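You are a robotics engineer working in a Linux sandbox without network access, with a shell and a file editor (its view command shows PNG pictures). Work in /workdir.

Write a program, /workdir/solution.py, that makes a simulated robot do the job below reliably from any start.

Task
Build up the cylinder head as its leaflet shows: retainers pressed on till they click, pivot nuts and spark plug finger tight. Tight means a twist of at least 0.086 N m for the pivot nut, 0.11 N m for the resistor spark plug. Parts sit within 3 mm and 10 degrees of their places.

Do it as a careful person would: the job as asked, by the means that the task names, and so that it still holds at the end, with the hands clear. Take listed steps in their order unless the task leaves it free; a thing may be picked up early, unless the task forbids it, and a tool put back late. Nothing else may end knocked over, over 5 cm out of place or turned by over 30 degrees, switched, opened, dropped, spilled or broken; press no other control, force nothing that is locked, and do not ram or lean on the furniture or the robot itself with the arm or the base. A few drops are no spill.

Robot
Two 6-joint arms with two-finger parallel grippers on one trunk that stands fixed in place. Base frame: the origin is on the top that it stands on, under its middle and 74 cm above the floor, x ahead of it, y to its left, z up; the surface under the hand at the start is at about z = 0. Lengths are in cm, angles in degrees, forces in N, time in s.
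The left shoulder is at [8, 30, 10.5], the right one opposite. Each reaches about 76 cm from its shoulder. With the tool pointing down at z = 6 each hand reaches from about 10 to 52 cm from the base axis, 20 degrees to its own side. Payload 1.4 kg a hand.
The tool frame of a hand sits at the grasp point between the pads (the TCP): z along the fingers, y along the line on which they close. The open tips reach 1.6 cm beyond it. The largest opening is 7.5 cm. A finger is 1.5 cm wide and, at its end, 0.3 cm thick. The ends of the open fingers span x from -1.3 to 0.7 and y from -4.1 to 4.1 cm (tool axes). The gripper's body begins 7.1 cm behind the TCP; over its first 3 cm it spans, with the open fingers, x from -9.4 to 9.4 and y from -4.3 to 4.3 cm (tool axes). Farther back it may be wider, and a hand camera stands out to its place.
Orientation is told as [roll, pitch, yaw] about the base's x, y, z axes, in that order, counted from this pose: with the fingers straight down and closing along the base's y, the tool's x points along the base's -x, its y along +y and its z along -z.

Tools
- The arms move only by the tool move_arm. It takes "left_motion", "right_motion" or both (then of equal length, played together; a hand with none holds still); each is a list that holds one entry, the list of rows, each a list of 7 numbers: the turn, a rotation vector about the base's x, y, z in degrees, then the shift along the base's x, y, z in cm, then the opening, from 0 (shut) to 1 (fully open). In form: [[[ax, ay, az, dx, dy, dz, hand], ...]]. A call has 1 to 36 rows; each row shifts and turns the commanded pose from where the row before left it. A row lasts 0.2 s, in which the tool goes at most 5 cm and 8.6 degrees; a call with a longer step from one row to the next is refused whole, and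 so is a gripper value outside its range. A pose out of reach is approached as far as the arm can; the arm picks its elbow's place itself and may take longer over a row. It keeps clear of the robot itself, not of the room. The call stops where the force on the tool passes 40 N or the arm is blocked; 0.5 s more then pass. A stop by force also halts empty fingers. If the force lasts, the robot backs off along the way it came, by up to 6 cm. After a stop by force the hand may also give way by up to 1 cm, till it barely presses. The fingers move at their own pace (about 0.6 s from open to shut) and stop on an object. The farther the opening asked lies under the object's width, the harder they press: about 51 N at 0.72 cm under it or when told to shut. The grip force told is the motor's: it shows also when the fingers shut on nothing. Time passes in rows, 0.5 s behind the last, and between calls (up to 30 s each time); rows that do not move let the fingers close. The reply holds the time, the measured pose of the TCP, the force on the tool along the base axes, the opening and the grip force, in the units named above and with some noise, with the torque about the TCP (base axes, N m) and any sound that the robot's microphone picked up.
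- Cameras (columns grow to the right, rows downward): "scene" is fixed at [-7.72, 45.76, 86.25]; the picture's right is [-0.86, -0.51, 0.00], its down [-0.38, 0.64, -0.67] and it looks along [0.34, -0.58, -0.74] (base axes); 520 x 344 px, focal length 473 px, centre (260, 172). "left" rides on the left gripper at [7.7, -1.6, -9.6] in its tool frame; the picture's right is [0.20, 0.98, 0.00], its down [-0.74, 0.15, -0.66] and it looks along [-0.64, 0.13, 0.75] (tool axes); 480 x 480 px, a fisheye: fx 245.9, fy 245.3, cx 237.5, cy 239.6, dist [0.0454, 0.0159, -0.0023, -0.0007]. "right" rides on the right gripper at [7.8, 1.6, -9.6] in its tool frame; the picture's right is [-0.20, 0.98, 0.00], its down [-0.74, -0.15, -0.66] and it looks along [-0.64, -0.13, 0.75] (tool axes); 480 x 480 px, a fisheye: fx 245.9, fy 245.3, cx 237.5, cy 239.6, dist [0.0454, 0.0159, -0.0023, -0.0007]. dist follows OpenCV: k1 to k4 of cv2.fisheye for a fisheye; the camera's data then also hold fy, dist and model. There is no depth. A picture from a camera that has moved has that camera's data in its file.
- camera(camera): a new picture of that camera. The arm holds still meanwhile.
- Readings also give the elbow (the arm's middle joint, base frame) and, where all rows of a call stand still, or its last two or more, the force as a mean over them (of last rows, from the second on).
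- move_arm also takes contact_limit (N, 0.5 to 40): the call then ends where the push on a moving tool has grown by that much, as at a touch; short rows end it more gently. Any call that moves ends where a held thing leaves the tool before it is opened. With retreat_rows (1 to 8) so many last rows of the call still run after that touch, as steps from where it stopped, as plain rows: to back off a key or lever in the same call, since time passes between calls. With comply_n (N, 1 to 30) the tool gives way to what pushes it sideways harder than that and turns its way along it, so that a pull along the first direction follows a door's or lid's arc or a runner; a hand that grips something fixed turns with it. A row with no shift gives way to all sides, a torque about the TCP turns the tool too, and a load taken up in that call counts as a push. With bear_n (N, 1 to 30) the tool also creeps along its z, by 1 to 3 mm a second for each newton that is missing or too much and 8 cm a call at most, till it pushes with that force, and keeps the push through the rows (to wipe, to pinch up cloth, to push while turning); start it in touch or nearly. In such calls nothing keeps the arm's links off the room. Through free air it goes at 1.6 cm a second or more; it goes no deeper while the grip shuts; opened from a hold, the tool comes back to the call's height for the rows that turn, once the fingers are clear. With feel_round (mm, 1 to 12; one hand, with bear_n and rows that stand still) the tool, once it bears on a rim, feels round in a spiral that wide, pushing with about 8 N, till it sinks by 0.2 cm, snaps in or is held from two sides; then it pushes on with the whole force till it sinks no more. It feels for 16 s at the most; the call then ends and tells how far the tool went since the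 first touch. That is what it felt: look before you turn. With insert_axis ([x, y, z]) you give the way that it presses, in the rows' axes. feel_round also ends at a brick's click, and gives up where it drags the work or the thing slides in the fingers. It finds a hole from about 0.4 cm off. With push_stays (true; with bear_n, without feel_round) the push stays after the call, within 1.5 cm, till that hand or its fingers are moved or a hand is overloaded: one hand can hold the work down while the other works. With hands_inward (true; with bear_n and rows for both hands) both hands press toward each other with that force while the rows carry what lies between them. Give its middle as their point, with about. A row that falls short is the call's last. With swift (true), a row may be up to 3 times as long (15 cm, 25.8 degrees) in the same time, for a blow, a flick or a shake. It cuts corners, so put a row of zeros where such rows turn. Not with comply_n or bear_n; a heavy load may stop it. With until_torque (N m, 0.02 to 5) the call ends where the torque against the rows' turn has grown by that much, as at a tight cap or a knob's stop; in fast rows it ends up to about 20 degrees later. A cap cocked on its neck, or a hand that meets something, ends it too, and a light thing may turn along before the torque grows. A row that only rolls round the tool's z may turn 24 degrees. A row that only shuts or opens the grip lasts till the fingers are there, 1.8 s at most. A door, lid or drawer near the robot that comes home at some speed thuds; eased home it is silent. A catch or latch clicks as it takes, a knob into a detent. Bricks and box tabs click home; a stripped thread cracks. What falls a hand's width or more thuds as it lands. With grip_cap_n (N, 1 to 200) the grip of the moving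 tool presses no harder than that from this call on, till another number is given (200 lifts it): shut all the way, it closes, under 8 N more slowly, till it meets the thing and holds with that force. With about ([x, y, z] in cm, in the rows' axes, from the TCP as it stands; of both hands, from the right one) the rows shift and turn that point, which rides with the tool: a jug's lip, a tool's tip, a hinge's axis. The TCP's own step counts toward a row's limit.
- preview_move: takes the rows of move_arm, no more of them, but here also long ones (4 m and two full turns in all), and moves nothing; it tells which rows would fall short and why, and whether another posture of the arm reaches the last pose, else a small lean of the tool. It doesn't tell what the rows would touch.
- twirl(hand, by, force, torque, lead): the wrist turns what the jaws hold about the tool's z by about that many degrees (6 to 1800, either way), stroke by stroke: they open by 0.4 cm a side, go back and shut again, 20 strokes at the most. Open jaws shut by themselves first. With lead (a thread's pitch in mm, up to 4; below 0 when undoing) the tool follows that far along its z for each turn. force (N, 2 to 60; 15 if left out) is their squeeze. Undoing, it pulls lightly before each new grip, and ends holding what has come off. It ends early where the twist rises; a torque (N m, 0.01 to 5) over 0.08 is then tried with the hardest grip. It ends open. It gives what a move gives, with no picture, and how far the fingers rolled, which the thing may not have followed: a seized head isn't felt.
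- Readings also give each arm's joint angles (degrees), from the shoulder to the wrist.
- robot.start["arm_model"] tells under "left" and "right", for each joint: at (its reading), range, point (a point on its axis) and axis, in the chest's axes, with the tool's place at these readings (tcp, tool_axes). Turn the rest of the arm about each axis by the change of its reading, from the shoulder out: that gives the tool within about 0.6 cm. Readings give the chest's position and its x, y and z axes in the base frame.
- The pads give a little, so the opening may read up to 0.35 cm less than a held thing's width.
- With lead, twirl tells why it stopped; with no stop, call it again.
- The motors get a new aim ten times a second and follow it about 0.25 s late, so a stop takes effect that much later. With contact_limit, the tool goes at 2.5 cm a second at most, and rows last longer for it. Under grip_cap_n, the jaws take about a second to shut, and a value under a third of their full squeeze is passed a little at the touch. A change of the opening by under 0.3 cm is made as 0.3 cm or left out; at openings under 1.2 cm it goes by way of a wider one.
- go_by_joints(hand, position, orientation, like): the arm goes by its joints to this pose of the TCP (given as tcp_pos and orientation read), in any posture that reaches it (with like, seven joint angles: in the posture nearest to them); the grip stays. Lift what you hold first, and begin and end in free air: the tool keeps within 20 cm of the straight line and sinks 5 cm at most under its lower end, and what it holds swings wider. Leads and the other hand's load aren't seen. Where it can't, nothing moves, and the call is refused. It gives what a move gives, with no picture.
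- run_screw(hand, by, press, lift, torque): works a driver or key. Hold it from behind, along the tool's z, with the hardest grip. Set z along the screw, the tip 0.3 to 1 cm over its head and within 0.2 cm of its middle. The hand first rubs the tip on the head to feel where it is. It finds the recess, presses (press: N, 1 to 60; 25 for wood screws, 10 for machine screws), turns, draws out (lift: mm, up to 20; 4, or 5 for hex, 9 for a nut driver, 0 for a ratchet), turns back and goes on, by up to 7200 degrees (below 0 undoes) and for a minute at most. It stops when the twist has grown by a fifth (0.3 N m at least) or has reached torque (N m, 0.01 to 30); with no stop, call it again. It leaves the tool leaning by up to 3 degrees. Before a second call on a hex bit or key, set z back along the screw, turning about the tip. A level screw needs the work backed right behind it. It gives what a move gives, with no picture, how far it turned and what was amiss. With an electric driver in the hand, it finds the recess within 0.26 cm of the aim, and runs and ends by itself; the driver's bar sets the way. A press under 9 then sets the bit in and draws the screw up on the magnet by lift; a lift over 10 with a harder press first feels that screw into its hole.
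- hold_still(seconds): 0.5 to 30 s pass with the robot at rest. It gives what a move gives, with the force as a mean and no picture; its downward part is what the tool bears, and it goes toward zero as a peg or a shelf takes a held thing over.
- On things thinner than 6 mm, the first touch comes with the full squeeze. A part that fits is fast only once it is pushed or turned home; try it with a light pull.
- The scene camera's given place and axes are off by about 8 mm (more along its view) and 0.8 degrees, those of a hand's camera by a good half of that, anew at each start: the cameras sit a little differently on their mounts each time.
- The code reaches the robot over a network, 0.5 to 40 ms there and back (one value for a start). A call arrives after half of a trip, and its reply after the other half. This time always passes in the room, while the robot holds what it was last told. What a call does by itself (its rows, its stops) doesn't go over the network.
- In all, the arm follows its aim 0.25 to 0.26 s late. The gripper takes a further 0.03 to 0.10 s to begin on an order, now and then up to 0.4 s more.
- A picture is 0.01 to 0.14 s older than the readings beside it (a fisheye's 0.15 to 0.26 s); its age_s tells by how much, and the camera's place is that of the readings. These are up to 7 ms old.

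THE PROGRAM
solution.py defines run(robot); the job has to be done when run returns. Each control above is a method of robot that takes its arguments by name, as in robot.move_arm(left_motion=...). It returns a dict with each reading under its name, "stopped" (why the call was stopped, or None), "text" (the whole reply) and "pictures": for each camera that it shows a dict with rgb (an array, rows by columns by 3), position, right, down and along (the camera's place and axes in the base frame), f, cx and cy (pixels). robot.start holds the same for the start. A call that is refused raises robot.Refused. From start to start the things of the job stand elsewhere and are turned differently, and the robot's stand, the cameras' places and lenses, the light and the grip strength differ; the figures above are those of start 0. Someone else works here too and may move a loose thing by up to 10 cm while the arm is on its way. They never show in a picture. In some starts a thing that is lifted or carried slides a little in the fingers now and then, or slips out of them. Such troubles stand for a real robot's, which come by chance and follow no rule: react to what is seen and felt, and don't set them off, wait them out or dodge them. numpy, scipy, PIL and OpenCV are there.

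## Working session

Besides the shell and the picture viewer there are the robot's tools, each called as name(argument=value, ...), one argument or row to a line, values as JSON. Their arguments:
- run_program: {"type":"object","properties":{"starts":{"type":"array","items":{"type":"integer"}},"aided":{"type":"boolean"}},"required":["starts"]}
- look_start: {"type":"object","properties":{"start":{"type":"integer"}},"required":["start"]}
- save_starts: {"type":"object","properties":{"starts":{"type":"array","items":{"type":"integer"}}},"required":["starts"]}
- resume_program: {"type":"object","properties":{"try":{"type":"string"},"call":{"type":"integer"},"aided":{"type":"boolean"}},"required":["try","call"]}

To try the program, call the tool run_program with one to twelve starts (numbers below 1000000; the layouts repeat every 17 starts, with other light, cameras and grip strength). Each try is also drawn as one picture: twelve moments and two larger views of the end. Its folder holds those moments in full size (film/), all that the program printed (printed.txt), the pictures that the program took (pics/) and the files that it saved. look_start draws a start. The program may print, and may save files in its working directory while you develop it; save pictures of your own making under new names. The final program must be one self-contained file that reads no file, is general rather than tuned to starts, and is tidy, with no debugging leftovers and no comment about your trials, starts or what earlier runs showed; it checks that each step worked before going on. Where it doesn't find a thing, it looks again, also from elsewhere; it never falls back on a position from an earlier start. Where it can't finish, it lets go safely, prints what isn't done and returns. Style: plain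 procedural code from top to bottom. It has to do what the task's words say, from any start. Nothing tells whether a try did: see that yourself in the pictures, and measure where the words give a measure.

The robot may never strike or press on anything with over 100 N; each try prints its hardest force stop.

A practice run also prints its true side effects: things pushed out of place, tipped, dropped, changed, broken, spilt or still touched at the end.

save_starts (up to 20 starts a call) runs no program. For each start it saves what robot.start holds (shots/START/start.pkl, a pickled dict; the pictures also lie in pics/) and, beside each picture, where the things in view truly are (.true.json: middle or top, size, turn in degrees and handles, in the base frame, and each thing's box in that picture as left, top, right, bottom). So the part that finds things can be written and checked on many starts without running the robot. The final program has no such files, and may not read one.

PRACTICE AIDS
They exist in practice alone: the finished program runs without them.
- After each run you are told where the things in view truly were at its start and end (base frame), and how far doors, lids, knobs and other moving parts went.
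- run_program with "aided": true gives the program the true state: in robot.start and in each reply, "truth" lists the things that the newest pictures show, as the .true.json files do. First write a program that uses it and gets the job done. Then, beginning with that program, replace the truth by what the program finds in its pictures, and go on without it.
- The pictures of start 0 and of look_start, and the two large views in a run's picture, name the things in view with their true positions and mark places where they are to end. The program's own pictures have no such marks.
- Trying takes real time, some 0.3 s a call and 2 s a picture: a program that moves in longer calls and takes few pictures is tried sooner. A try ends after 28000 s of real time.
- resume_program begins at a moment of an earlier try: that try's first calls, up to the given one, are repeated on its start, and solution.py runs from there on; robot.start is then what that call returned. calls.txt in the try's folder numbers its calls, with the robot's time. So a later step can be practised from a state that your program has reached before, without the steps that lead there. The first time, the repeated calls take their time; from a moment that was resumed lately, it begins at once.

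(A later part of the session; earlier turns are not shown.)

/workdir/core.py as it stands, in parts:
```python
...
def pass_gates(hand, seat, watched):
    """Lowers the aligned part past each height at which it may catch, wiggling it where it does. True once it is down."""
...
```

```bash
cd /workdir; cat src/c_see.py
```

```text
# ---------------------------------------------------------------- fitting shapes to the hand cameras' pictures

def to_pixels(view, points):
    radius = np.hypot(points[:, 0], points[:, 1]) + 1e-12
    angle = np.arctan2(radius, points[:, 2]).clip(0, 1.9)
    bent = angle * np.polyval([*view["dist"][::-1], 1], angle ** 2)
    return points[:, :2] * (bent / radius)[:, None] * [view["f"], view["fy"]] + [view["cx"], view["cy"]]


def to_rays(view, pixels):
    flat = (np.asarray(pixels, float) - [view["cx"], view["cy"]]) / [view["f"], view["fy"]]
    angle = bent = norm(flat, axis=1)
    for _ in range(8):
        angle = bent / np.polyval([*view["dist"][::-1], 1], angle ** 2)
    return np.c_[unit(flat) * np.sin(angle)[:, None], np.cos(angle)]


def in_picture(view, pixels):
    return (pixels > 4).all(axis=1) & (pixels < 475).all(axis=1) & (norm(pixels - [view["cx"], view["cy"]], axis=1) < 272)


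def crossed(form, eye, points, grow=-0.02, far=1.0):
    """Which of a shape's solids lie on the line of sight to each point."""
    near = form["planes"][:, :3] @ eye + form["planes"][:, 3] - grow
    fall = near - (points @ form["planes"][:, :3].T + form["planes"][:, 3] - grow)
    cut = near / np.where(abs(fall) < 1e-9, 1e-9, fall)
    enter = np.maximum.reduceat(np.where(fall > 0, cut, np.where(near > 0, np.inf, 0)), form["firsts"], axis=1)
    leave = np.minimum.reduceat(np.where(fall < 0, cut, far), form["firsts"], axis=1)
    return enter < np.minimum(leave, far)


def unhidden(points, screens):
    """Which points (camera's frame) no screen hides. A screen is a shape, its pose and a margin."""
    free, rays = np.ones(len(points), bool), unit(points)
    for form, pose, margin in screens:
        back, middle = inv(pose), carry(pose, [form["middle"]])[0]
        near = free & (norm(middle - rays * (rays @ middle).clip(0)[:, None], axis=1) < form["radius"] + 2 * abs(margin))
        if near.any():
            free[near] = ~crossed(form, back[:3, 3], carry(back, points[near]), margin).any(axis=1)
    return free


def edge_points(view, form, pose, screens, gap):
    """Points along the edges that a shape shows at a pose in the camera's frame, gap pixels apart."""
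    eye, (first, last) = inv(pose)[:3, 3], form["ends"].swapaxes(0, 1)
    facing = np.einsum("ekj,ej->ek", form["normals"], eye - first) > 0
    outline = facing[:, 0] != facing[:, 1]
    looks = np.where(outline, form["looks"][:, 0], np.where(facing[:, 0], form["looks"][:, 1], UNSEEN))
    edges = np.flatnonzero(looks)
    lengths = norm(to_pixels(view, carry(pose, first[edges])) - to_pixels(view, carry(pose, last[edges])), axis=1) / gap
    marks = np.r_[0, np.cumsum(lengths)]
    along = np.arange(0.5, marks[-1])
    which = np.searchsorted(marks, along) - 1
    edges = edges[which]
    points = first[edges] + ((along - marks[which]) / lengths[which])[:, None] * (last - first)[edges]
    pixels = to_pixels(view, carry(pose, points))
    keep = in_picture(view, pixels) & unhidden(carry(pose, points), [(form, pose, -0.02), *screens])
    edges, points, pixels = edges[keep], points[keep], pixels[keep]
    ways = unit(last - first)[edges]
    normals = unit(to_pixels(view, carry(pose, points + 0.01 * ways)) - pixels)[:, ::-1] * [-1, 1]
    outward = np.where(form["owners"][edges, None] < 0, np.cross(ways, form["normals"][edges, 0]), form["normals"][edges].sum(axis=1))
    normals *= np.sign(((to_pixels(view, carry(pose, points + 0.01 * outward)) - pixels) * normals).sum(axis=1) + 1e-12)[:, None]
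    behind = crossed(form, eye, carry(inv(pose), to_rays(view, pixels + 0.8 * normals)), 0, 1e3)
    keep = ~((behind & (form["outlines"] == looks[edges, None])).any(axis=1) & outline[edges] & (looks[edges] != ANY))
    return dict(points=points[keep], pixels=pixels[keep], normals=normals[keep], looks=looks[edges][keep])


def edge_strength(view, edge, reach):
    """How much the picture resembles each point's edge, every half pixel along its normal."""
    steps = np.arange(-reach - 1, reach + 1.01, 0.5)
    colour = 0
    for side in (-1, 0, 1):
        spots = (edge["pixels"] + side * edge["normals"][:, ::-1] * [1, -1])[:, None] + steps[:, None] * edge["normals"][:, None]
        colour = colour + cv2.remap(view["image"], spots.astype(np.float32), None, cv2.INTER_LINEAR, borderMode=cv2.BORDER_REPLICATE) / 3
    rise, level = colour[:, 3:-1] - colour[:, 1:-3], (colour[:, 4:] + colour[:, :-4]) / 2 + 15
    lighter = rise.mean(axis=2) / level.mean(axis=2)
    bluer = rise[..., 2] / level[..., 2] - rise[..., 0] / level[..., 0]
    looks = edge["looks"][:, None]
    dark, grey = lighter.clip(0), 2 * (-bluer).clip(0)
    strengths = {DARK: dark, GREY: grey, STEEL: np.hypot(0.6 * dark, grey), BRASS: np.hypot(2 * bluer.clip(0), 0.5 * lighter),
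                 PALE: np.hypot((-rise[..., 2] / level[..., 2]).clip(0), grey)}
    return steps[2:-2], np.select([looks == look for look in strengths], list(strengths.values()), np.hypot(lighter, 2 * bluer))


def edge_peaks(steps, strength):
    before, middle, after = strength[:, :-2], strength[:, 1:-1], strength[:, 2:]
    peak = (middle > before) & (middle >= after) & (middle > 0.035)
    places = steps[1:-1] + 0.25 * (before - after) / np.where(peak, before - 2 * middle + after, -1)
    weights = np.where(peak, middle ** 2 / (middle ** 2 + 0.01), 0)
    best = np.argsort(-weights, axis=1)[:, :6]
    return np.take_along_axis(places, best, axis=1), np.take_along_axis(weights, best, axis=1)


def nearest_peak(places, weights, expected, blur):
    share = weights * np.exp(-0.5 * ((places - expected[:, None]) / blur) ** 2)
    total = share.sum(axis=1)
    return (share * places).sum(axis=1) / (total + 1e-9), total / (total + 0.15)


def edge_slopes(view, pose, edge):
    """How the points move along their normals as the shape shifts and turns in its own frame."""
    seen = carry(pose, edge["points"])
    slopes = np.stack([((to_pixels(view, seen + 1e-3 * pose[:3, k]) - edge["pixels"]) * edge["normals"]).sum(axis=1)
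                       for k in range(3)], axis=1) * 1e3
    return np.c_[slopes, np.radians(np.cross(edge["points"], slopes))]


def fit(view, form, pose, trust, screens=(), blurs=(4, 2, 1, 0.6), prior=None, gap=2.0, others=()):
    """Draws a shape (posed in the camera's frame) onto the picture's edges; trust weighs the prior pose.

    Others are further views, each with this camera's pose in its own frame and with its screens. Gives
    the pose, the share of its edges that were found, and the weight of what the pictures tell.
    """
    prior = pose if prior is None else prior
    for blur in blurs:
        found = []
        for picture, link, hiders in [(view, np.eye(4), screens), *others]:
            edge = edge_points(picture, form, link @ pose, hiders, gap)
            if len(edge["pixels"]) >= 8:
                found.append((*edge_peaks(*edge_strength(picture, edge, np.ceil(3 * blur + 1))), edge_slopes(picture, link @ pose, edge)))
        if not found:
            return pose, 0.0, np.zeros((6, 6))
        *peaks, slopes = map(np.concatenate, zip(*found))
        home, step = to_step(inv(pose) @ prior), np.zeros(6)
        for _ in range(10):
            places, weights = nearest_peak(*peaks, slopes @ step, blur)
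            weighted = slopes.T * weights / (4 * blur ** 2)
            step = np.linalg.solve(weighted @ slopes + trust, weighted @ places + trust @ home)
        pose = pose @ from_step(step)
    return pose, nearest_peak(*peaks, slopes @ step, 0.6)[1].mean(), weighted @ slopes


def evidence(views, form, pose):
    """How much the views, as fit takes them, speak for a pose: hidden edges count as if they were found by chance."""
    total = 0
    for weight, (view, link, screens) in zip((1,) if len(views) == 1 else (0.67, 1.33), views):
        edge = edge_points(view, form, link @ pose, [], 1.5)
        shown = unhidden(carry(link @ pose, edge["points"]), screens)
        if shown.sum() >= 8:
            found = nearest_peak(*edge_peaks(*edge_strength(view, edge, 3)), np.zeros(len(shown)), 0.6)[1]
            total += weight * (shown * (found - 0.55)).mean()
    return total


def shift_scores(view, edge, shifts):
    """How well the picture bears out the edges as they shift along their normals, for each row of shifts."""
    steps, strength = edge_strength(view, edge, int(abs(shifts).max()) + 2)
    strength = cv2.GaussianBlur((strength ** 2 / (strength ** 2 + 0.01)).astype(np.float32), (9, 1), 3)
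    return strength[np.arange(len(strength)), ((shifts - steps[0]) * 2).round().astype(int)].mean(axis=1)


def best_shifts(view, form, pose, screens, reach, count):
    """The scores and poses to which sliding the shape across the picture, by up to reach pixels, fits it best."""
    edge = edge_points(view, form, pose, screens, 3)
    if len(edge["pixels"]) < 8:
        return []
    grid = np.arange(-reach, reach + 0.1, 1.5)
    shifts = np.stack(np.meshgrid(grid, grid), axis=-1).reshape(-1, 2)
    scores, middle, found = shift_scores(view, edge, shifts @ edge["normals"].T), edge["pixels"].mean(axis=0), []
    for _ in range(count):
        shift = shifts[scores.argmax()]
        turn = np.degrees(np.cross(*to_rays(view, [middle, middle + shift])))
        found.append((scores.max(), from_step(np.r_[0, 0, 0, turn]) @ pose))
        scores[norm(shifts - shift, axis=1) < 6] = 0
    return found


def search(view, form, guesses, trust, screens, reach, blurs=(3, 2, 1, 0.6), count=3, gap=2.0):
    """The best fit of a shape within reach pixels of any of the guesses, as fit gives it."""
    starts = [(score, start, guess) for guess in guesses
              for score, start in (best_shifts(view, form, guess, screens, reach, count) if reach else [(0, guess)])]
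    fits = [fit(view, form, start, trust, screens, blurs, guess, gap)
            for _, start, guess in sorted(starts, key=lambda start: -start[0])[:count]]
    return max(fits, key=lambda result: result[1], default=(guesses[0], 0.0, np.zeros((6, 6))))


def within(*spreads):
    """The trust in a pose that may be off by so much along and about its own axes."""
    return np.diag(np.array(spreads, float) ** -2.0)


def trust_in(pose, *spreads):
    """The trust in a pose whose spreads are told along and about the axes of the frame that it is given in."""
    change = np.kron(np.eye(2), pose[:3, :3])
    change[:3, 3:] = np.radians(np.cross(pose[:3, 3], pose[:3, :3].T).T)
    return change.T @ within(*spreads) @ change


def view_of(hand, picture):
    other = other_than(hand)
    return dict(picture, hand=hand, image=picture["rgb"].astype(np.float32), joints=joints_now(hand), width=width_now(hand),
                other_joints=joints_now(other), other_width=width_now(other))


def look(hand):
    return view_of(hand, JOB["robot"].camera(camera=hand)["pictures"][hand])


def camera_of(view, state=None):
    return true_pose(view["hand"], view["joints"], state) @ ARM[view["hand"]]["mount"]


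def find_mount(view):
    """Where the camera sits on its gripper, from a picture of the open fingers."""
    guess = inv(MOUNT[view["hand"]])
    trust = trust_in(guess, 0.4, 0.4, 0.4, 0.3, 0.3, 0.3)
    return inv(fit(view, hand_shape(round(view["width"], 1)), guess, trust, blurs=(10, 7, 4, 2, 1, 0.6))[0])


def add_thing(kind, **facts):
    THINGS.append(dict(facts, kind=kind, shape=SHAPES[kind]))
    return THINGS[-1]


def things_of(kind):
    return [thing for thing in THINGS if thing["kind"] == kind]


def things_but(skip):
    return [thing for thing in THINGS if not any(thing is skipped for skipped in skip)]


def loose_things():
    return [thing for thing in THINGS if "merit" in thing and "on_head" not in thing]


def forget(thing):
    THINGS[:] = things_but([thing])


def middle_of(thing):
    return carry(place_of(thing), [thing["shape"]["middle"]])[0]


def place_of(thing):
    """A thing's pose in the room, or in the hand that holds it."""
    for hand in HANDS:
        if ARM[hand]["held"] is thing:
            return tool_now(hand) @ thing["in_hand"]
    return head_pose() @ thing["on_head"] if "on_head" in thing else thing["pose"]


def link_poses(hand, joints):
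    shoulder = at(*ARM[hand]["base"]) @ rz(joints[0]) @ at(ARM[hand]["shoulder"][0], 0, ARM[hand]["shoulder"][1]) @ ry(joints[1])
    return shoulder, shoulder @ at(z=ARM[hand]["links"][0]) @ ry(joints[2])


def screens_in(view, skip=(), margin=0.1):
    """All that may hide something in a view."""
    hand, other, back = view["hand"], other_than(view["hand"]), inv(camera_of(view))
    links = (*link_poses(other, view["other_joints"]), link_poses(hand, view["joints"])[0])
    return [(hand_shape(round(view["width"], 1)), inv(ARM[hand]["mount"]), 0.15 + margin / 4),
            (hand_shape(round(view["other_width"], 1)), back @ true_pose(other, view["other_joints"]), 0.1 + 1.5 * margin),
            *[(SHAPES["link"], back @ pose, margin) for pose in links],
            *[(thing["shape"], back @ place_of(thing), margin) for thing in things_but(skip)]]


def shown_share(view, form, pose, screens):
    """How much of a shape is in the picture and unhidden."""
    points = carry(pose, form["dots"])
    return (in_picture(view, to_pixels(view, points)) & unhidden(points, screens)).mean()


def learn_from(view, pose, told):
    """Calibrates the arm by the head's pose in its camera's frame."""
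    weight = inv(inv(told + 1e-6 * np.eye(6)) + inv(within(0.08, 0.08, 0.08, 0.25, 0.25, 0.2)))
    calibrate(lambda state: to_step(inv(pose) @ inv(camera_of(view, state)) @ head_pose(state)), weight)


def see_head(view, reaches=(4, 12), learn=False):
    """Notes where the head is by this arm's reckoning, seeking it within so many pixels. False if the view doesn't show it."""
    screens, guess, fits = screens_in(view, things_of("head")), inv(camera_of(view)) @ head_pose(), []
    for reach in reaches:
        if all(score < 0.6 for _, score, _ in fits):
            trust, blurs = trust_in(at(z=-10), *[0.035 * reach] * 3, *[0.12 * reach] * 3), (5, 3, 2, 1, 0.6)[2 * (reach < 10):]
            fits.append(search(view, SHAPES["head"], [guess], trust, screens, reach, blurs, gap=3))
    pose, score, told = max(fits, key=lambda result: result[1])
    if score > 0.55 and learn:
        learn_from(view, pose, told)
    ARM[view["hand"]]["head"] = camera_of(view) @ (pose if score > 0.45 else guess)
    return score > 0.55
```

```bash
cd /workdir; cat src/e_find.py src/e_survey.py
```

```text
# ---------------------------------------------------------------- finding things

def onto_level(view, pixels, height):
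    """Where the lines of sight through pixels meet a level."""
    camera = camera_of(view)
    rays = to_rays(view, pixels) @ camera[:3, :3].T
    return camera[:3, 3] + rays * ((height - camera[2, 3]) / np.minimum(rays[:, 2:], -1e-3))


def colours_on_table(view, skip=()):
    """Where a picture should show bare table, and how much lighter, redder and yellower than the wood each pixel is."""
    grid = np.stack(np.meshgrid(np.arange(1.5, 480, 4), np.arange(1.5, 480, 4)), axis=-1).reshape(-1, 2)
    places = onto_level(view, grid, 0.5)
    seen = carry(inv(camera_of(view)), places)
    bare = in_picture(view, grid) & (norm(seen, axis=1) < 60) & (places[:, 0] > -4) & (places[:, 0] < 66) & (abs(places[:, 1]) < 57)
    bare[bare] = unhidden(seen[bare], screens_in(view, skip, 0.5))
    bare = bare.reshape(120, 120)
    red, green, blue = cv2.split(np.log(cv2.GaussianBlur(view["image"], (0, 0), 0.8) + 8))
    colours = np.dstack([(red + green + blue) / 3, red - green, green - blue])
    coarse = cv2.resize(colours, (120, 120), interpolation=cv2.INTER_AREA)
    wood = np.median(coarse[bare | ~bare.any()], axis=0)
    for _ in range(3):
        weights = (bare * np.exp(-0.5 * (((coarse - wood) / [0.5, 0.1, 0.08]) ** 2).sum(axis=2)) + 1e-6)[..., None]
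        wood = cv2.GaussianBlur(coarse * weights, (0, 0), 8) / cv2.GaussianBlur(weights, (0, 0), 8)[..., None]
    return bare.repeat(4, axis=0).repeat(4, axis=1), colours - cv2.resize(wood, (480, 480))


def patches(mask, least):
    """The pixels of each connected patch in a mask, the largest first."""
    count, labels, stats, _ = cv2.connectedComponentsWithStats(mask.astype(np.uint8))
    return [np.argwhere(labels == k)[:, ::-1] for k in 1 + np.argsort(-stats[1:, 4]) if stats[k, 4] >= least]


def silhouette(view, form, pose):
    mask, pixels = np.zeros((480, 480), np.uint8), to_pixels(view, carry(pose, form["corners"]))
    for corners in np.split(pixels, form["splits"]):
        cv2.fillConvexPoly(mask, cv2.convexHull((corners * 16).round().astype(np.int32)), 1, cv2.LINE_8, 4)
    return mask > 0


def metal_in(colours, brass):
    """The pixels of brass, or those of steel."""
    light, red, yellow = cv2.split(colours)
    glare = (light > 0.2) & (red < -0.1) & (yellow > red + 0.02)
    mask = (yellow > 0.13) | glare if brass else ((yellow < -0.11) & ~glare) | ((light < -0.9) & (yellow < 0.05))
    return cv2.morphologyEx(mask.astype(np.uint8), cv2.MORPH_CLOSE, np.ones((5, 5))) > 0


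def trust_on_table(kind, pose):
    """A part on the table may shift and, unless it is round, turn."""
    turn = 0.1 if kind in ("spring", "retainer") and abs(pose[2, 2]) > 0.9 else 15
    return trust_in(at(*-carry(pose, [SHAPES[kind]["middle"]])[0]) @ pose, 2, 2, 0.005, 0.1, 0.1, turn)


def covering(view, form, pose, patch):
    """The pose, slid over the table, at which a shape covers a part of a patch best."""
    mask, drawn = np.zeros((480, 480), np.uint8), silhouette(view, form, pose).astype(np.uint8)
    mask[patch[:, 1], patch[:, 0]] = 1
    left, top, width, height = cv2.boundingRect(cv2.dilate(drawn, np.ones((7, 7))))
    if not width:
        return pose
    corner = cv2.minMaxLoc(cv2.matchTemplate(mask, drawn[top:top + height, left:left + width], cv2.TM_CCOEFF))[3]
    camera, middle = camera_of(view), carry(pose, [form["middle"]])
    pixel = to_pixels(view, middle)[0]
    before, after = onto_level(view, [pixel, pixel + corner - [left, top]], carry(camera, middle)[0, 2])
    return inv(camera) @ at(*after - before) @ camera @ pose


def recognise(view, patch, metal, bare, brass, whole):
    """The part that explains a patch of metal best, as a whole or else in part: its merit, kind and pose."""
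    camera, screens, found = camera_of(view), screens_in(view, loose_things()), [(0, None, None)]
    for kind, rest in [(kind, rest) for kind, part in PARTS.items() if part["brass"] == brass
                       for rest in part["rests"][:None if kind in JOB["fallen"] else kind != "rod"]]:
        form, trust = SHAPES[kind], trust_on_table(kind, rest)
        middle = carry(rest, [form["middle"]])[0]
        place = onto_level(view, [patch.mean(axis=0)], middle[2])[0]
        turns = ROUND[:1] if len(PARTS[kind]["turns"]) > 1 and abs(rest[2, 2]) > 0.9 else ROUND
        guesses = inv(camera) @ at(*place[:2]) @ rz(turns) @ at(*-middle[:2]) @ rest
        size = len(patch) / (silhouette(view, form, guesses[0]).sum() + 1)
        if 0.3 < size < 3 if whole else size > 1.25:
            guesses = guesses if whole else [covering(view, form, guess, patch) for guess in guesses]
            pose, score, _ = search(view, form, guesses, trust, screens, 6, count=4, gap=1.5)
            drawn = silhouette(view, form, pose)
            around = cv2.dilate(drawn.astype(np.uint8), np.ones((11, 11))) > 0
            around[patch[:, 1], patch[:, 0]] |= whole
            overlap = (drawn & metal & bare).sum() / (((drawn | metal & around) & bare).sum() + 1)
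            found.append(((score + overlap - 0.1 * (not whole)) * (shown_share(view, form, pose, screens) > 0.88), kind, camera @ pose))
    return max(found, key=lambda result: result[0])


def blueness_in(view):
    """How much bluer than the wood each pixel is."""
    red, _, blue = cv2.split(cv2.GaussianBlur(view["image"], (0, 0), 1) + 10)
    return (np.log(blue / red) - np.median(np.log(blue / red))) * (blue > 25)


def spot_head(view, level):
    """Seeks the head by the rim of its blue plate. Gives its pose in the camera's frame and that pose's weight, or None."""
    camera, form, blue = camera_of(view), SHAPES["head"], blueness_in(view) > level
    rim = rounded(-8.9, 4.8, 6.1, 0.3, 0.8)[[3, 10, 17, 24]]
    rim = np.linspace(rim, np.roll(rim, 1, axis=0), 12).reshape(-1, 3)
    blueness, guesses = cv2.GaussianBlur(blue.astype(np.float32), (0, 0), 2), []
    shifts = at(*np.mgrid[-11:11:0.7, -11:11:0.7].reshape(2, -1))
    for patch in patches(blue, 150)[:2]:
        place = onto_level(view, [patch.mean(axis=0)], 0.8)[0]
        for yaw in range(0, 360, 10):
            poses = inv(camera) @ at(*place[:2]) @ shifts @ rz(yaw) @ at(2)
            near = rim[unhidden(carry(poses[len(poses) // 2], rim + [0, 0, 0.3]), [(form, poses[len(poses) // 2], -0.2)])]
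            if len(near):
                pixels = to_pixels(view, carry(poses, near).reshape(-1, 3)).reshape(len(poses), -1, 2)
                scores = cv2.remap(blueness, pixels.astype(np.float32), None, cv2.INTER_LINEAR).sum(axis=1)
                guesses.append((scores.max(), poses[scores.argmax()]))
    guesses = [guess for _, guess in sorted(guesses, key=lambda guess: -guess[0])[:20]]
    if not guesses:
        return None
    screens = screens_in(view, things_of("head"))
    pose, score, told = search(view, form, guesses, within(3, 3, 2, 3, 3, 10), screens, 12, (5, 3, 2, 1, 0.6), 12, 3)
    return (pose, told) if score > 0.55 and shown_share(view, form, pose, screens) > 0.7 else None


def spot_leaflet(view):
    """Seeks the leaflet round the largest white patches. Gives its pose in the camera's frame, or None."""
    white = (blueness_in(view) > 0.42) & (view["image"][..., 0] > np.median(view["image"][..., 0]))
    white = cv2.morphologyEx(white.astype(np.uint8), cv2.MORPH_OPEN, np.ones((5, 5)))
    camera, form = camera_of(view), SHAPES["leaflet"]
    guesses = [inv(camera) @ at(*onto_level(view, [patch.mean(axis=0)], 12)[0, :2]) @ rz(yaw) @ at(x, y)
               for patch in patches(white, 2000)[:2] for yaw, x, y in product(range(-40, 41, 10), (-3, 2, 7), (-6, 0, 6))]
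    if not guesses:
        return None
    screens = screens_in(view, things_of("leaflet"))
    pose, score, _ = search(view, form, guesses, within(9, 9, 2, 2, 2, 10), screens, 30, (8, 5, 3, 2, 1, 0.6), 10, 4)
    return pose if score > 0.65 and shown_share(view, form, pose, screens) > 0.6 else None


def spot_stand(view):
    """Seeks the stand for the rods round each dark patch that may be its spare hole. Gives its score and pose."""
    (bare, colours), camera, screens = colours_on_table(view), camera_of(view), screens_in(view)
    form, guesses = SHAPES["stand"], []
    for patch in patches(bare & (colours[..., 0] < -0.45) & (colours[..., 2] > -0.1), 25)[:8]:
        place = onto_level(view, [patch.mean(axis=0)], 2.6)[0]
        if 0.6 < len(patch) * (norm(place - camera[:3, 3]) / view["f"]) ** 2 < 2.5:
            guesses += list(inv(camera) @ at(*place[:2]) @ rz(np.arange(0, 360, 6)) @ at(0, 6.6))
    guesses = [guess for guess in guesses if shown_share(view, form, guess, screens) > 0.8]
    if not guesses:
        return 0.0, None
    pose, score, _ = search(view, form, guesses, within(1, 1, 0.02, 0.1, 0.1, 5), screens, 1.5)
    return score, camera @ pose


def see_in_stand(view, rod, reach):
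    """Corrects the poses of the stand and of a rod in it. Gives the share of the rod's edges that were found."""
    camera, stand = camera_of(view), things_of("stand")[0]
    pose, score, _ = search(view, stand["shape"], [inv(camera) @ stand["pose"]], trust_on_table("stand", stand["pose"]),
                            screens_in(view, [stand]), reach)
    if score > 0.4:
        for thing in [stand, *[thing for thing in THINGS if "hole" in thing]][::-1]:
            thing["pose"] = camera @ pose @ inv(stand["pose"]) @ thing["pose"]
    upright = inv(camera) @ stand["pose"] @ at(0, rod["hole"], 0.4)
    pose, score, _ = search(view, rod["shape"], [upright], within(0.03, 0.03, 0.005, 1.5, 1.5, 0.1), screens_in(view, [rod]), 0,
                            (8, 5, 3, 2, 1, 0.6))
    rod["pose"] = camera @ pose
    return score


def sharpness(view, points):
    """How well a view shows each point on the table, from 0 (hidden or far) to 1."""
    camera = camera_of(view)
    seen = carry(inv(camera), points)
    distance = norm(seen, axis=1)
    merit = ((42 - distance) / 18).clip(0, 1) * (((camera[2, 3] - points[:, 2]) / distance - 0.5) / 0.25).clip(0, 1)
    merit *= in_picture(view, (to_pixels(view, seen) - 240) * 1.12 + 240)
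    merit[merit > 0] *= unhidden(seen[merit > 0], screens_in(view, loose_things(), 1.0))
    return merit


def note_part(merit, kind, pose):
    """Lists a part that was seen, unless a likelier one is listed in its place."""
    middle = carry(pose, [SHAPES[kind]["middle"]])
    rivals = [thing for thing in loose_things() if norm((middle_of(thing) - middle[0])[:2]) < 1.9
              or distances_to(SHAPES[kind], carry(inv(pose), [middle_of(thing)]))[0] < 0
              or distances_to(thing["shape"], carry(inv(place_of(thing)), middle))[0] < 0]
    if all(merit > thing["merit"] for thing in rivals):
        THINGS[:] = things_but(rivals)
        add_thing(kind, pose=pose, merit=merit)


def scan(view):
    """Brings the list of loose parts up to date by a view. Gives the places of all the metal that it shows."""
    (bare, colours), camera, places = colours_on_table(view, loose_things()), camera_of(view), [np.full(3, 999.0)]
    for brass in (True, False):
        metal = metal_in(colours, brass)
        queue = patches(metal & bare, 12)
        for patch in queue:
            place = onto_level(view, [patch.mean(axis=0)], 0.8)[0]
            distance = norm(place - camera[:3, 3])
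            if not 0.6 < len(patch) * (distance / view["f"]) ** 2 < 60:
                continue
            places.append(place)
            for whole in (True, False) if distance < 34 and camera[2, 3] - 0.8 > 0.65 * distance else ():
                merit, kind, pose = recognise(view, patch, metal, bare, brass, whole)
                if merit > 1.3:
                    note_part(merit, kind, pose)
                    drawn = cv2.dilate(silhouette(view, SHAPES[kind], inv(camera) @ pose).astype(np.uint8), np.ones((7, 7)))
                    left = patch[drawn[patch[:, 1], patch[:, 0]] == 0]
                    queue += [left] * (0.2 < len(left) / len(patch) < 0.9)
                    break
    for thing in loose_things():
        middle = middle_of(thing) * [1, 1, 0] + [0, 0, 0.8]
        if norm(places - middle, axis=1).min() > 3.5 and sharpness(view, middle[None])[0] > 0.4:
            forget(thing)
    for y in set(ROD_HOLES) - {thing.get("hole") for thing in THINGS} if "rod" in JOB["fallen"] else ():
        rod = add_thing("rod", pose=things_of("stand")[0]["pose"] @ at(0, y, 0.4), hole=y)
        in_sight = shown_share(view, rod["shape"], inv(camera) @ rod["pose"], screens_in(view, [rod])) > 0.65
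        if not (in_sight and norm(middle_of(rod) - camera[:3, 3]) < 30 and see_in_stand(view, rod, 8) > 0.6):
            forget(rod)
    return places


# ---------------------------------------------------------------- looking round

def begin(robot):
    """Sets up the arms, with nothing known yet of their errors or of the room, and lifts them clear of it."""
    spreads = np.r_[np.tile([2.5] * 6 + [1.2] * 3 + [0.8] * 3 + [0.2] * 3 + [0.4] * 3, 2), 30, 30, 30]
    JOB.update(robot=robot, reply=robot.start, state=np.zeros(39), known=within(*spreads), floor=13, clicks=0, lost=[],
               fallen=set(), random=np.random.default_rng(0))
    THINGS.clear()
    add_thing("mast", pose=at())
    for hand in HANDS:
        learn_arm(hand, robot.start)
        add_thing("shoulder", pose=at(*ARM[hand]["base"]))
    for hand in HANDS:
        ARM[hand]["mount"] = find_mount(view_of(hand, robot.start["pictures"][hand]))
    for hand in HANDS:
        take_command(hand)
        slide(hand, at(z=7) @ tool_now(hand) @ ry(-12))
        park(hand)


def viewpoints(hand, target, nearest, farthest, count, leans=(-30, 40)):
    """Joints of postures from which the hand's camera has a point in free sight below the fingers."""
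    uniform = JOB["random"].uniform
    turns = downward(uniform(-180, 180, count), uniform(*leans, count)) @ rx(uniform(-30, 30, count))
    rays = (turns @ ry(uniform(-27, -3, count)) @ rx(uniform(-18, 18, count)))[:, :3, 2]
    eyes = target - rays * uniform(nearest, farthest, (count, 1))
    joints = joints_for(hand, at(*eyes.T) @ turns @ at(*-MOUNT[hand][:3, 3]))
    joints = joints[leeway(hand, joints) > 4]
    return joints[height_at(hand, joints, FULL_OPENING) > max(JOB["floor"] + 1, 6)]


def view_from(hand, joints):
    """What a view from a posture would hold, but for its picture."""
    return dict(view_of(hand, JOB["robot"].start["pictures"][hand]), joints=joints, width=FULL_OPENING)


def outlooks(hand):
    """Poses from which to look about: high up, and once the head is known, aimed at it."""
    for bearing, lean in ((30, 25), (25, 55), (55, 25), (5, 25), (45, 45), (0, 50), (75, 25), (-25, 25), (40, 35), (15, 35), (60, 40)):
        yield at(*ARM[hand]["base"]) @ rz(-bearing if hand == "left" else bearing) @ at(26, 0, 20 + lean / 5) @ downward(0, lean)
    if things_of("head"):
        postures = viewpoints(hand, carry(head_pose(), [[-2, 0, 4]])[0], 28, 34, 1000)
        yield from true_pose(hand, postures[height_at(hand, postures, FULL_OPENING) > 19][:8])


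def look_out(hand):
    """Looks about till it sees the head and the leaflet. Gives the head's fit, and the view of the leaflet with its pose in it."""
    head = leaflet = None
    for pose in outlooks(hand):
        if (head is None or leaflet is None) and travel(hand, pose, FULL_OPENING):
            view = look(hand)
            if head is None and (head := spot_head(view, 0.85) or spot_head(view, 0.65) or spot_head(view, 0.5)):
                seen = camera_of(view) @ head[0]
                if not things_of("head"):
                    JOB["state"][36:] = *seen[:2, 3], to_step(seen)[5]
                    add_thing("head", on_head=at())
                learn_from(view, *head)
            if leaflet is None and (pose := spot_leaflet(view)) is not None:
                leaflet = view, pose
    return head, leaflet


def calibrate_arm(hand, count=7):
    """Looks at the head from postures that differ as much as they can. Gives the views that showed it."""
    room, postures = room_for(hand), viewpoints(hand, carry(head_pose(), [[-2, 0, DECK]])[0], 15, 30, 4000)
    chosen, views, apart = [], [], norm(postures - joints_now(hand), axis=1)
    while len(chosen) < count and apart.max(initial=0) > 0:
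        posture = postures[apart.argmax()]
        apart[apart.argmax()] = 0
        if gap_at(hand, posture, room, FULL_OPENING) > 2.9:
            chosen.append(posture)
            apart = np.minimum(apart, norm(postures - posture, axis=1))
    while chosen:
        posture = chosen.pop(np.argmin(norm(chosen - joints_now(hand), axis=1)))
        if travel(hand, true_pose(hand, posture), FULL_OPENING):
            view = look(hand)
            if see_head(view, (45,) if len(views) < 3 else (15, 45), learn=True):
                views.append(view)
    return views


def place_leaflet(view, pose, margin):
    """Notes the leaflet as seen in a view, nearer by a margin."""
    seen = camera_of(view) @ pose @ at(-9.6)
    THINGS[:] = things_but(things_of("leaflet"))
    add_thing("leaflet", pose=at(*seen[:2, 3]) @ rz(to_step(seen)[5]) @ at(9.6 - margin))


def find_head():
    """Finds the head and the leaflet and calibrates both arms. Gives the views taken, or None."""
    views = {}
    for hand in HANDS * 2:
        if hand in views:
            continue
        head, leaflet = look_out(hand)
        if leaflet:
            place_leaflet(*leaflet, 3)
        own = calibrate_arm(hand) if head else []
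        if 0 < len(own) < 5:
            own += calibrate_arm(hand)
        if len(own) >= 5:
            views[hand] = own
            if leaflet:
                place_leaflet(*leaflet, 0.3)
        park(hand)
    return sum(views.values(), []) if len(views) == 2 else None


def table_spots():
    """Points all over the part of the table that the hands reach."""
    spots = np.array([(x, y, 0.7) for x in np.arange(-2, 62, 1.5) for y in np.arange(-54, 55, 1.5)])
    free = np.min([norm(spots[:, :2] - ARM[hand]["base"], axis=1) for hand in HANDS], axis=0) < 56
    for thing in things_but(loose_things()):
        free &= distances_to(thing["shape"], carry(inv(place_of(thing)), spots)) > 0.8
    return spots[free]


def next_view(spots, interest):
    """Takes a picture of as many interesting spots as can be seen at once. Gives the views taken."""
    offers, rooms = [], {hand: room_for(hand, drops=()) for hand in HANDS}
    for target in spots[JOB["random"].choice(len(spots), 8, p=interest / interest.sum())]:
        for hand in HANDS:
            for posture in viewpoints(hand, target, max(JOB["floor"] + 10, 18), 32, 400)[:8]:
                offers.append((sharpness(view_from(hand, posture), spots) ** 2 @ interest, hand, posture))
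    for _, hand, posture in sorted(offers, key=lambda offer: -offer[0]):
        if gap_at(hand, posture, rooms[hand], FULL_OPENING) > 2.5:
            park(other_than(hand))
            if travel(hand, true_pose(hand, posture), FULL_OPENING):
                return [look(hand)]
    return []


def find_stand(views):
    """Finds the stand with its rods, in the views or in further ones that are added to them."""
    spots, found, new = table_spots(), [], list(views)
    interest = np.exp(-norm(spots - head_pose()[:3, 3], axis=1) / 15)
    for _ in range(25):
        for view in new:
            found.append(spot_stand(view))
            interest *= 0.3 ** sharpness(view, spots)
        score, pose = max(found, key=lambda result: result[0])
        if score > 0.7:
            add_thing("stand", pose=pose)
            for y in ROD_HOLES:
                add_thing("rod", pose=pose @ at(0, y, 0.4), hole=y)
            JOB["floor"] = 3
            return True
        new = next_view(spots, interest)
        views += new
    return False


def survey(kinds, near, views=()):
    """Looks over the table, beginning near a point, till all parts of these kinds are accounted for."""
    spots, metal = table_spots(), []
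    seen, likely = np.zeros(len(spots)), np.exp(-norm(spots[:, :2] - near[:2], axis=1) / 12)
    for _ in range(45):
        for view in views:
            seen += sharpness(view, spots)
            metal += scan(view)
        sure = [thing for thing in loose_things()
                if thing["merit"] > 1.5 or seen[norm(spots - middle_of(thing), axis=1).argmin()] > 1 + 15 * (1.52 - thing["merit"])]
        doubtful = things_but(sure + things_but(loose_things()))
        if all(len([thing for thing in things_but(doubtful) if thing["kind"] == kind]) >= len(PARTS[kind]["places"]) for kind in kinds):
            break
        known = cKDTree(np.concatenate([carry(thing["pose"], thing["shape"]["dots"]) for thing in sure] + [[[999, 0, 0]]]))
        hints = [place for place in metal if known.query(place)[0] > 1.8] + [middle_of(thing) for thing in doubtful] + [[999, 0, 0]]
        views = next_view(spots, (likely + 5 * (cKDTree(hints).query(spots)[0] < 1.6)) * 0.25 ** seen)
```

```bash
cd /workdir; cat t_wig.py; cat t_gate.py; ls runs | tail -20
```

```text
from dv import *
import glob
rows=[]
for run in sorted(glob.glob('runs/034_*')):
    run=run.split('/')[1]; D=load(run); R=[r for r in D['replies'] if r[1]=='move_arm']
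    steps=[(int(l.split('call ')[1].split()[0]),l.split()[3]) for l in open(f'runs/{run}/log.txt') if l.startswith('===')]
    for k,(c,n,st,r,cmd) in enumerate(R):
        if st.endswith('wiggle') and not R[k-1][2].endswith('wiggle'):
            h=max(HANDS,key=lambda h:norm(np.subtract(R[k-2][3][h+'_tcp_pos'],R[k-1][3][h+'_tcp_pos'])))
            b=np.array(R[k-1][3][h+'_tcp_pos']); a=np.array(r[h+'_tcp_pos']); C=cmd[h][:3,3]
            u=unit(b[:2]-ARM[h]['base']); M=np.array([[u[0],u[1],0],[-u[1],u[0],0],[0,0,1]])
            kind=[s for s in steps if s[0]<c][-1][1]
            if kind not in('nut','plug'): print(run[9:],c,kind,h[0],f"r{norm(b[:2]-ARM[h]['base']):.0f}",'cmd-act',M@(C-b),'moved',M@(a-b))
import re,glob,sys
kind=sys.argv[1]
for f in sorted(sum((glob.glob(f'runs/{g}/log.txt') for g in sys.argv[2:]),[])):
    L=open(f).read().split('\n'); cur=None
    for i,l in enumerate(L):
        m=re.match(r'=== step \d+ (\w+)',l)
        if m: cur=m.group(1)
        if cur==kind and 'pass_gates' in l and '!' not in l:
            loc=[]; j=i-1
            while 'watch' not in L[j] and not ('pass_gates' in L[j] and '!' not in L[j]) and '===' not in L[j]:
                if 'locate' in L[j]: loc.insert(0,L[j])
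                j-=1
            s=''
            for x in loc[-3:]:
                p=re.search(r'-> \[(.*?)\].*ih \[(.*?)\].*T\[(.*?)\] y\S+ t(\d+) z\[(.*?),',x)
                if p: e=[float(v) for v in p.group(1).split()]; ih=[float(v) for v in p.group(2).split()]; s+=f' | {e[2]:.2f} ih{ih[0]:+.2f}{ih[2]:+.2f} T{p.group(5)} t{p.group(4)}'
            nxt=[x for x in L[i:i+4] if 'see_seated' in x]
            print(f.split('/')[1][1:].replace('_start','_'),len(loc),s,l.split('->')[1].strip()[0],re.sub(r'.*-> (\S+).* t(\d+) z\[(.*?),.*',r'\1 t\2 \3',nxt[0]) if nxt else '')
032_start29
032_start30
032_start31
032_start36
032_start37
032_start38
032_start8
033_start0
034_start27
034_start30
034_start36
034_start37
034_start39
034_start40
034_start41
034_start42
034_start43
034_start44
034_start45
034_start46
```

```bash
cd /workdir; grep -n "pass_gates.*False" runs/034_*/log.txt | cut -c1-120; grep -c "pass_gates.*True" runs/034_*/log.txt; tail -qn1 runs/034_*/log.txt
```

```text
runs/034_start30/log.txt:52:[195]  pass_gates left [-2.5  -2.1   8.45] True -> False  (5s)
runs/034_start30/log.txt:110:[339]  pass_gates left [-2.5 -2.1 11.2] True -> False  
runs/034_start30/log.txt:437:[1114]  pass_gates left [-7.2  0.   7.8] True -> False  
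runs/034_start30/log.txt:459:[1141]  pass_gates left [-7.2  0.   7.8] True -> False  
runs/034_start30/log.txt:481:[1168]  pass_gates left [-7.2  0.   7.8] True -> False  
runs/034_start36/log.txt:200:[555]  pass_gates right [ 0.   2.1 12.1] True -> False  
runs/034_start36/log.txt:206:[575]  pass_gates right [ 0.   2.1 12.1] True -> False  
runs/034_start36/log.txt:212:[596]  pass_gates right [ 0.   2.1 12.1] True -> False  
runs/034_start42/log.txt:28:[111]  pass_gates left [0.   0.   8.45] True -> False  (3s)
runs/034_start42/log.txt:36:[137]  pass_gates left [0.   0.   8.45] True -> False  (3s)
runs/034_start42/log.txt:43:[157]  pass_gates left [0.   0.   8.45] True -> False  (3s)
runs/034_start42/log.txt:73:[241]  pass_gates right [-2.5  -2.1   8.45] True -> False  (5s)
runs/034_start42/log.txt:217:[628]  pass_gates right [ 0.   2.1 12.1] True -> False  
runs/034_start42/log.txt:223:[651]  pass_gates right [ 0.   2.1 12.1] True -> False  
runs/034_start43/log.txt:52:[144]  pass_gates right [-2.5  -2.1   8.45] True -> False  
runs/034_start44/log.txt:28:[89]  pass_gates left [0.   0.   8.45] True -> False  (2s)
runs/034_start44/log.txt:55:[158]  pass_gates left [-2.5  -2.1   8.45] True -> False  (5s)
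runs/034_start44/log.txt:64:[192]  pass_gates left [-2.5  -2.1   8.45] True -> False  (5s)
runs/034_start44/log.txt:115:[337]  pass_gates left [-2.5 -2.1 11.2] True -> False  
runs/034_start44/log.txt:137:[394]  pass_gates left [-2.5 -2.1 11.2] True -> False  
runs/034_start44/log.txt:141:[406]  pass_gates left [-2.5 -2.1 11.2] True -> False  
runs/034_start44/log.txt:147:[427]  pass_gates left [-2.5 -2.1 11.2] True -> False  
runs/034_start44/log.txt:155:[453]  pass_gates left [-2.5 -2.1 11.2] True -> False  
runs/034_start45/log.txt:38:[101]  pass_gates left [0.   0.   8.45] True -> False  (3s)
runs/034_start45/log.txt:47:[132]  pass_gates left [0.   0.   8.45] True -> False  (3s)
runs/034_start45/log.txt:55:[156]  pass_gates left [0.   0.   8.45] True -> False  (3s)
runs/034_start45/log.txt:227:[592]  pass_gates left [ 0.   2.1 12.1] True -> False  
runs/034_start45/log.txt:325:[993]  pass_gates left [-7.2  0.   7.8] True -> False  
runs/034_start46/log.txt:162:[608]  pass_gates right [-2.5  2.1 11.2] True -> False  
runs/034_start27/log.txt:12
runs/034_start30/log.txt:17
runs/034_start36/log.txt:15
runs/034_start37/log.txt:0
runs/034_start39/log.txt:12
runs/034_start40/log.txt:12
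runs/034_start41/log.txt:12
runs/034_start42/log.txt:18
runs/034_start43/log.txt:13
runs/034_start44/log.txt:20
runs/034_start45/log.txt:17
runs/034_start46/log.txt:13
END calls 974 pics 278 t 2037.3 cpu 124
END calls 1299 pics 392 t 2676.7 cpu 238
END calls 1022 pics 318 t 2197.9 cpu 172
END calls 29 pics 13 t 58.2 cpu 9
END calls 1068 pics 294 t 2126.8 cpu 130
END calls 894 pics 266 t 1772.1 cpu 109
END calls 1035 pics 306 t 2212.6 cpu 157
END calls 1142 pics 351 t 2293.9 cpu 159
END calls 911 pics 267 t 1853.0 cpu 119
END calls 1148 pics 368 t 2319.5 cpu 166
END calls 1081 pics 341 t 2143.3 cpu 149
END calls 1209 pics 386 t 2789.2 cpu 271
```

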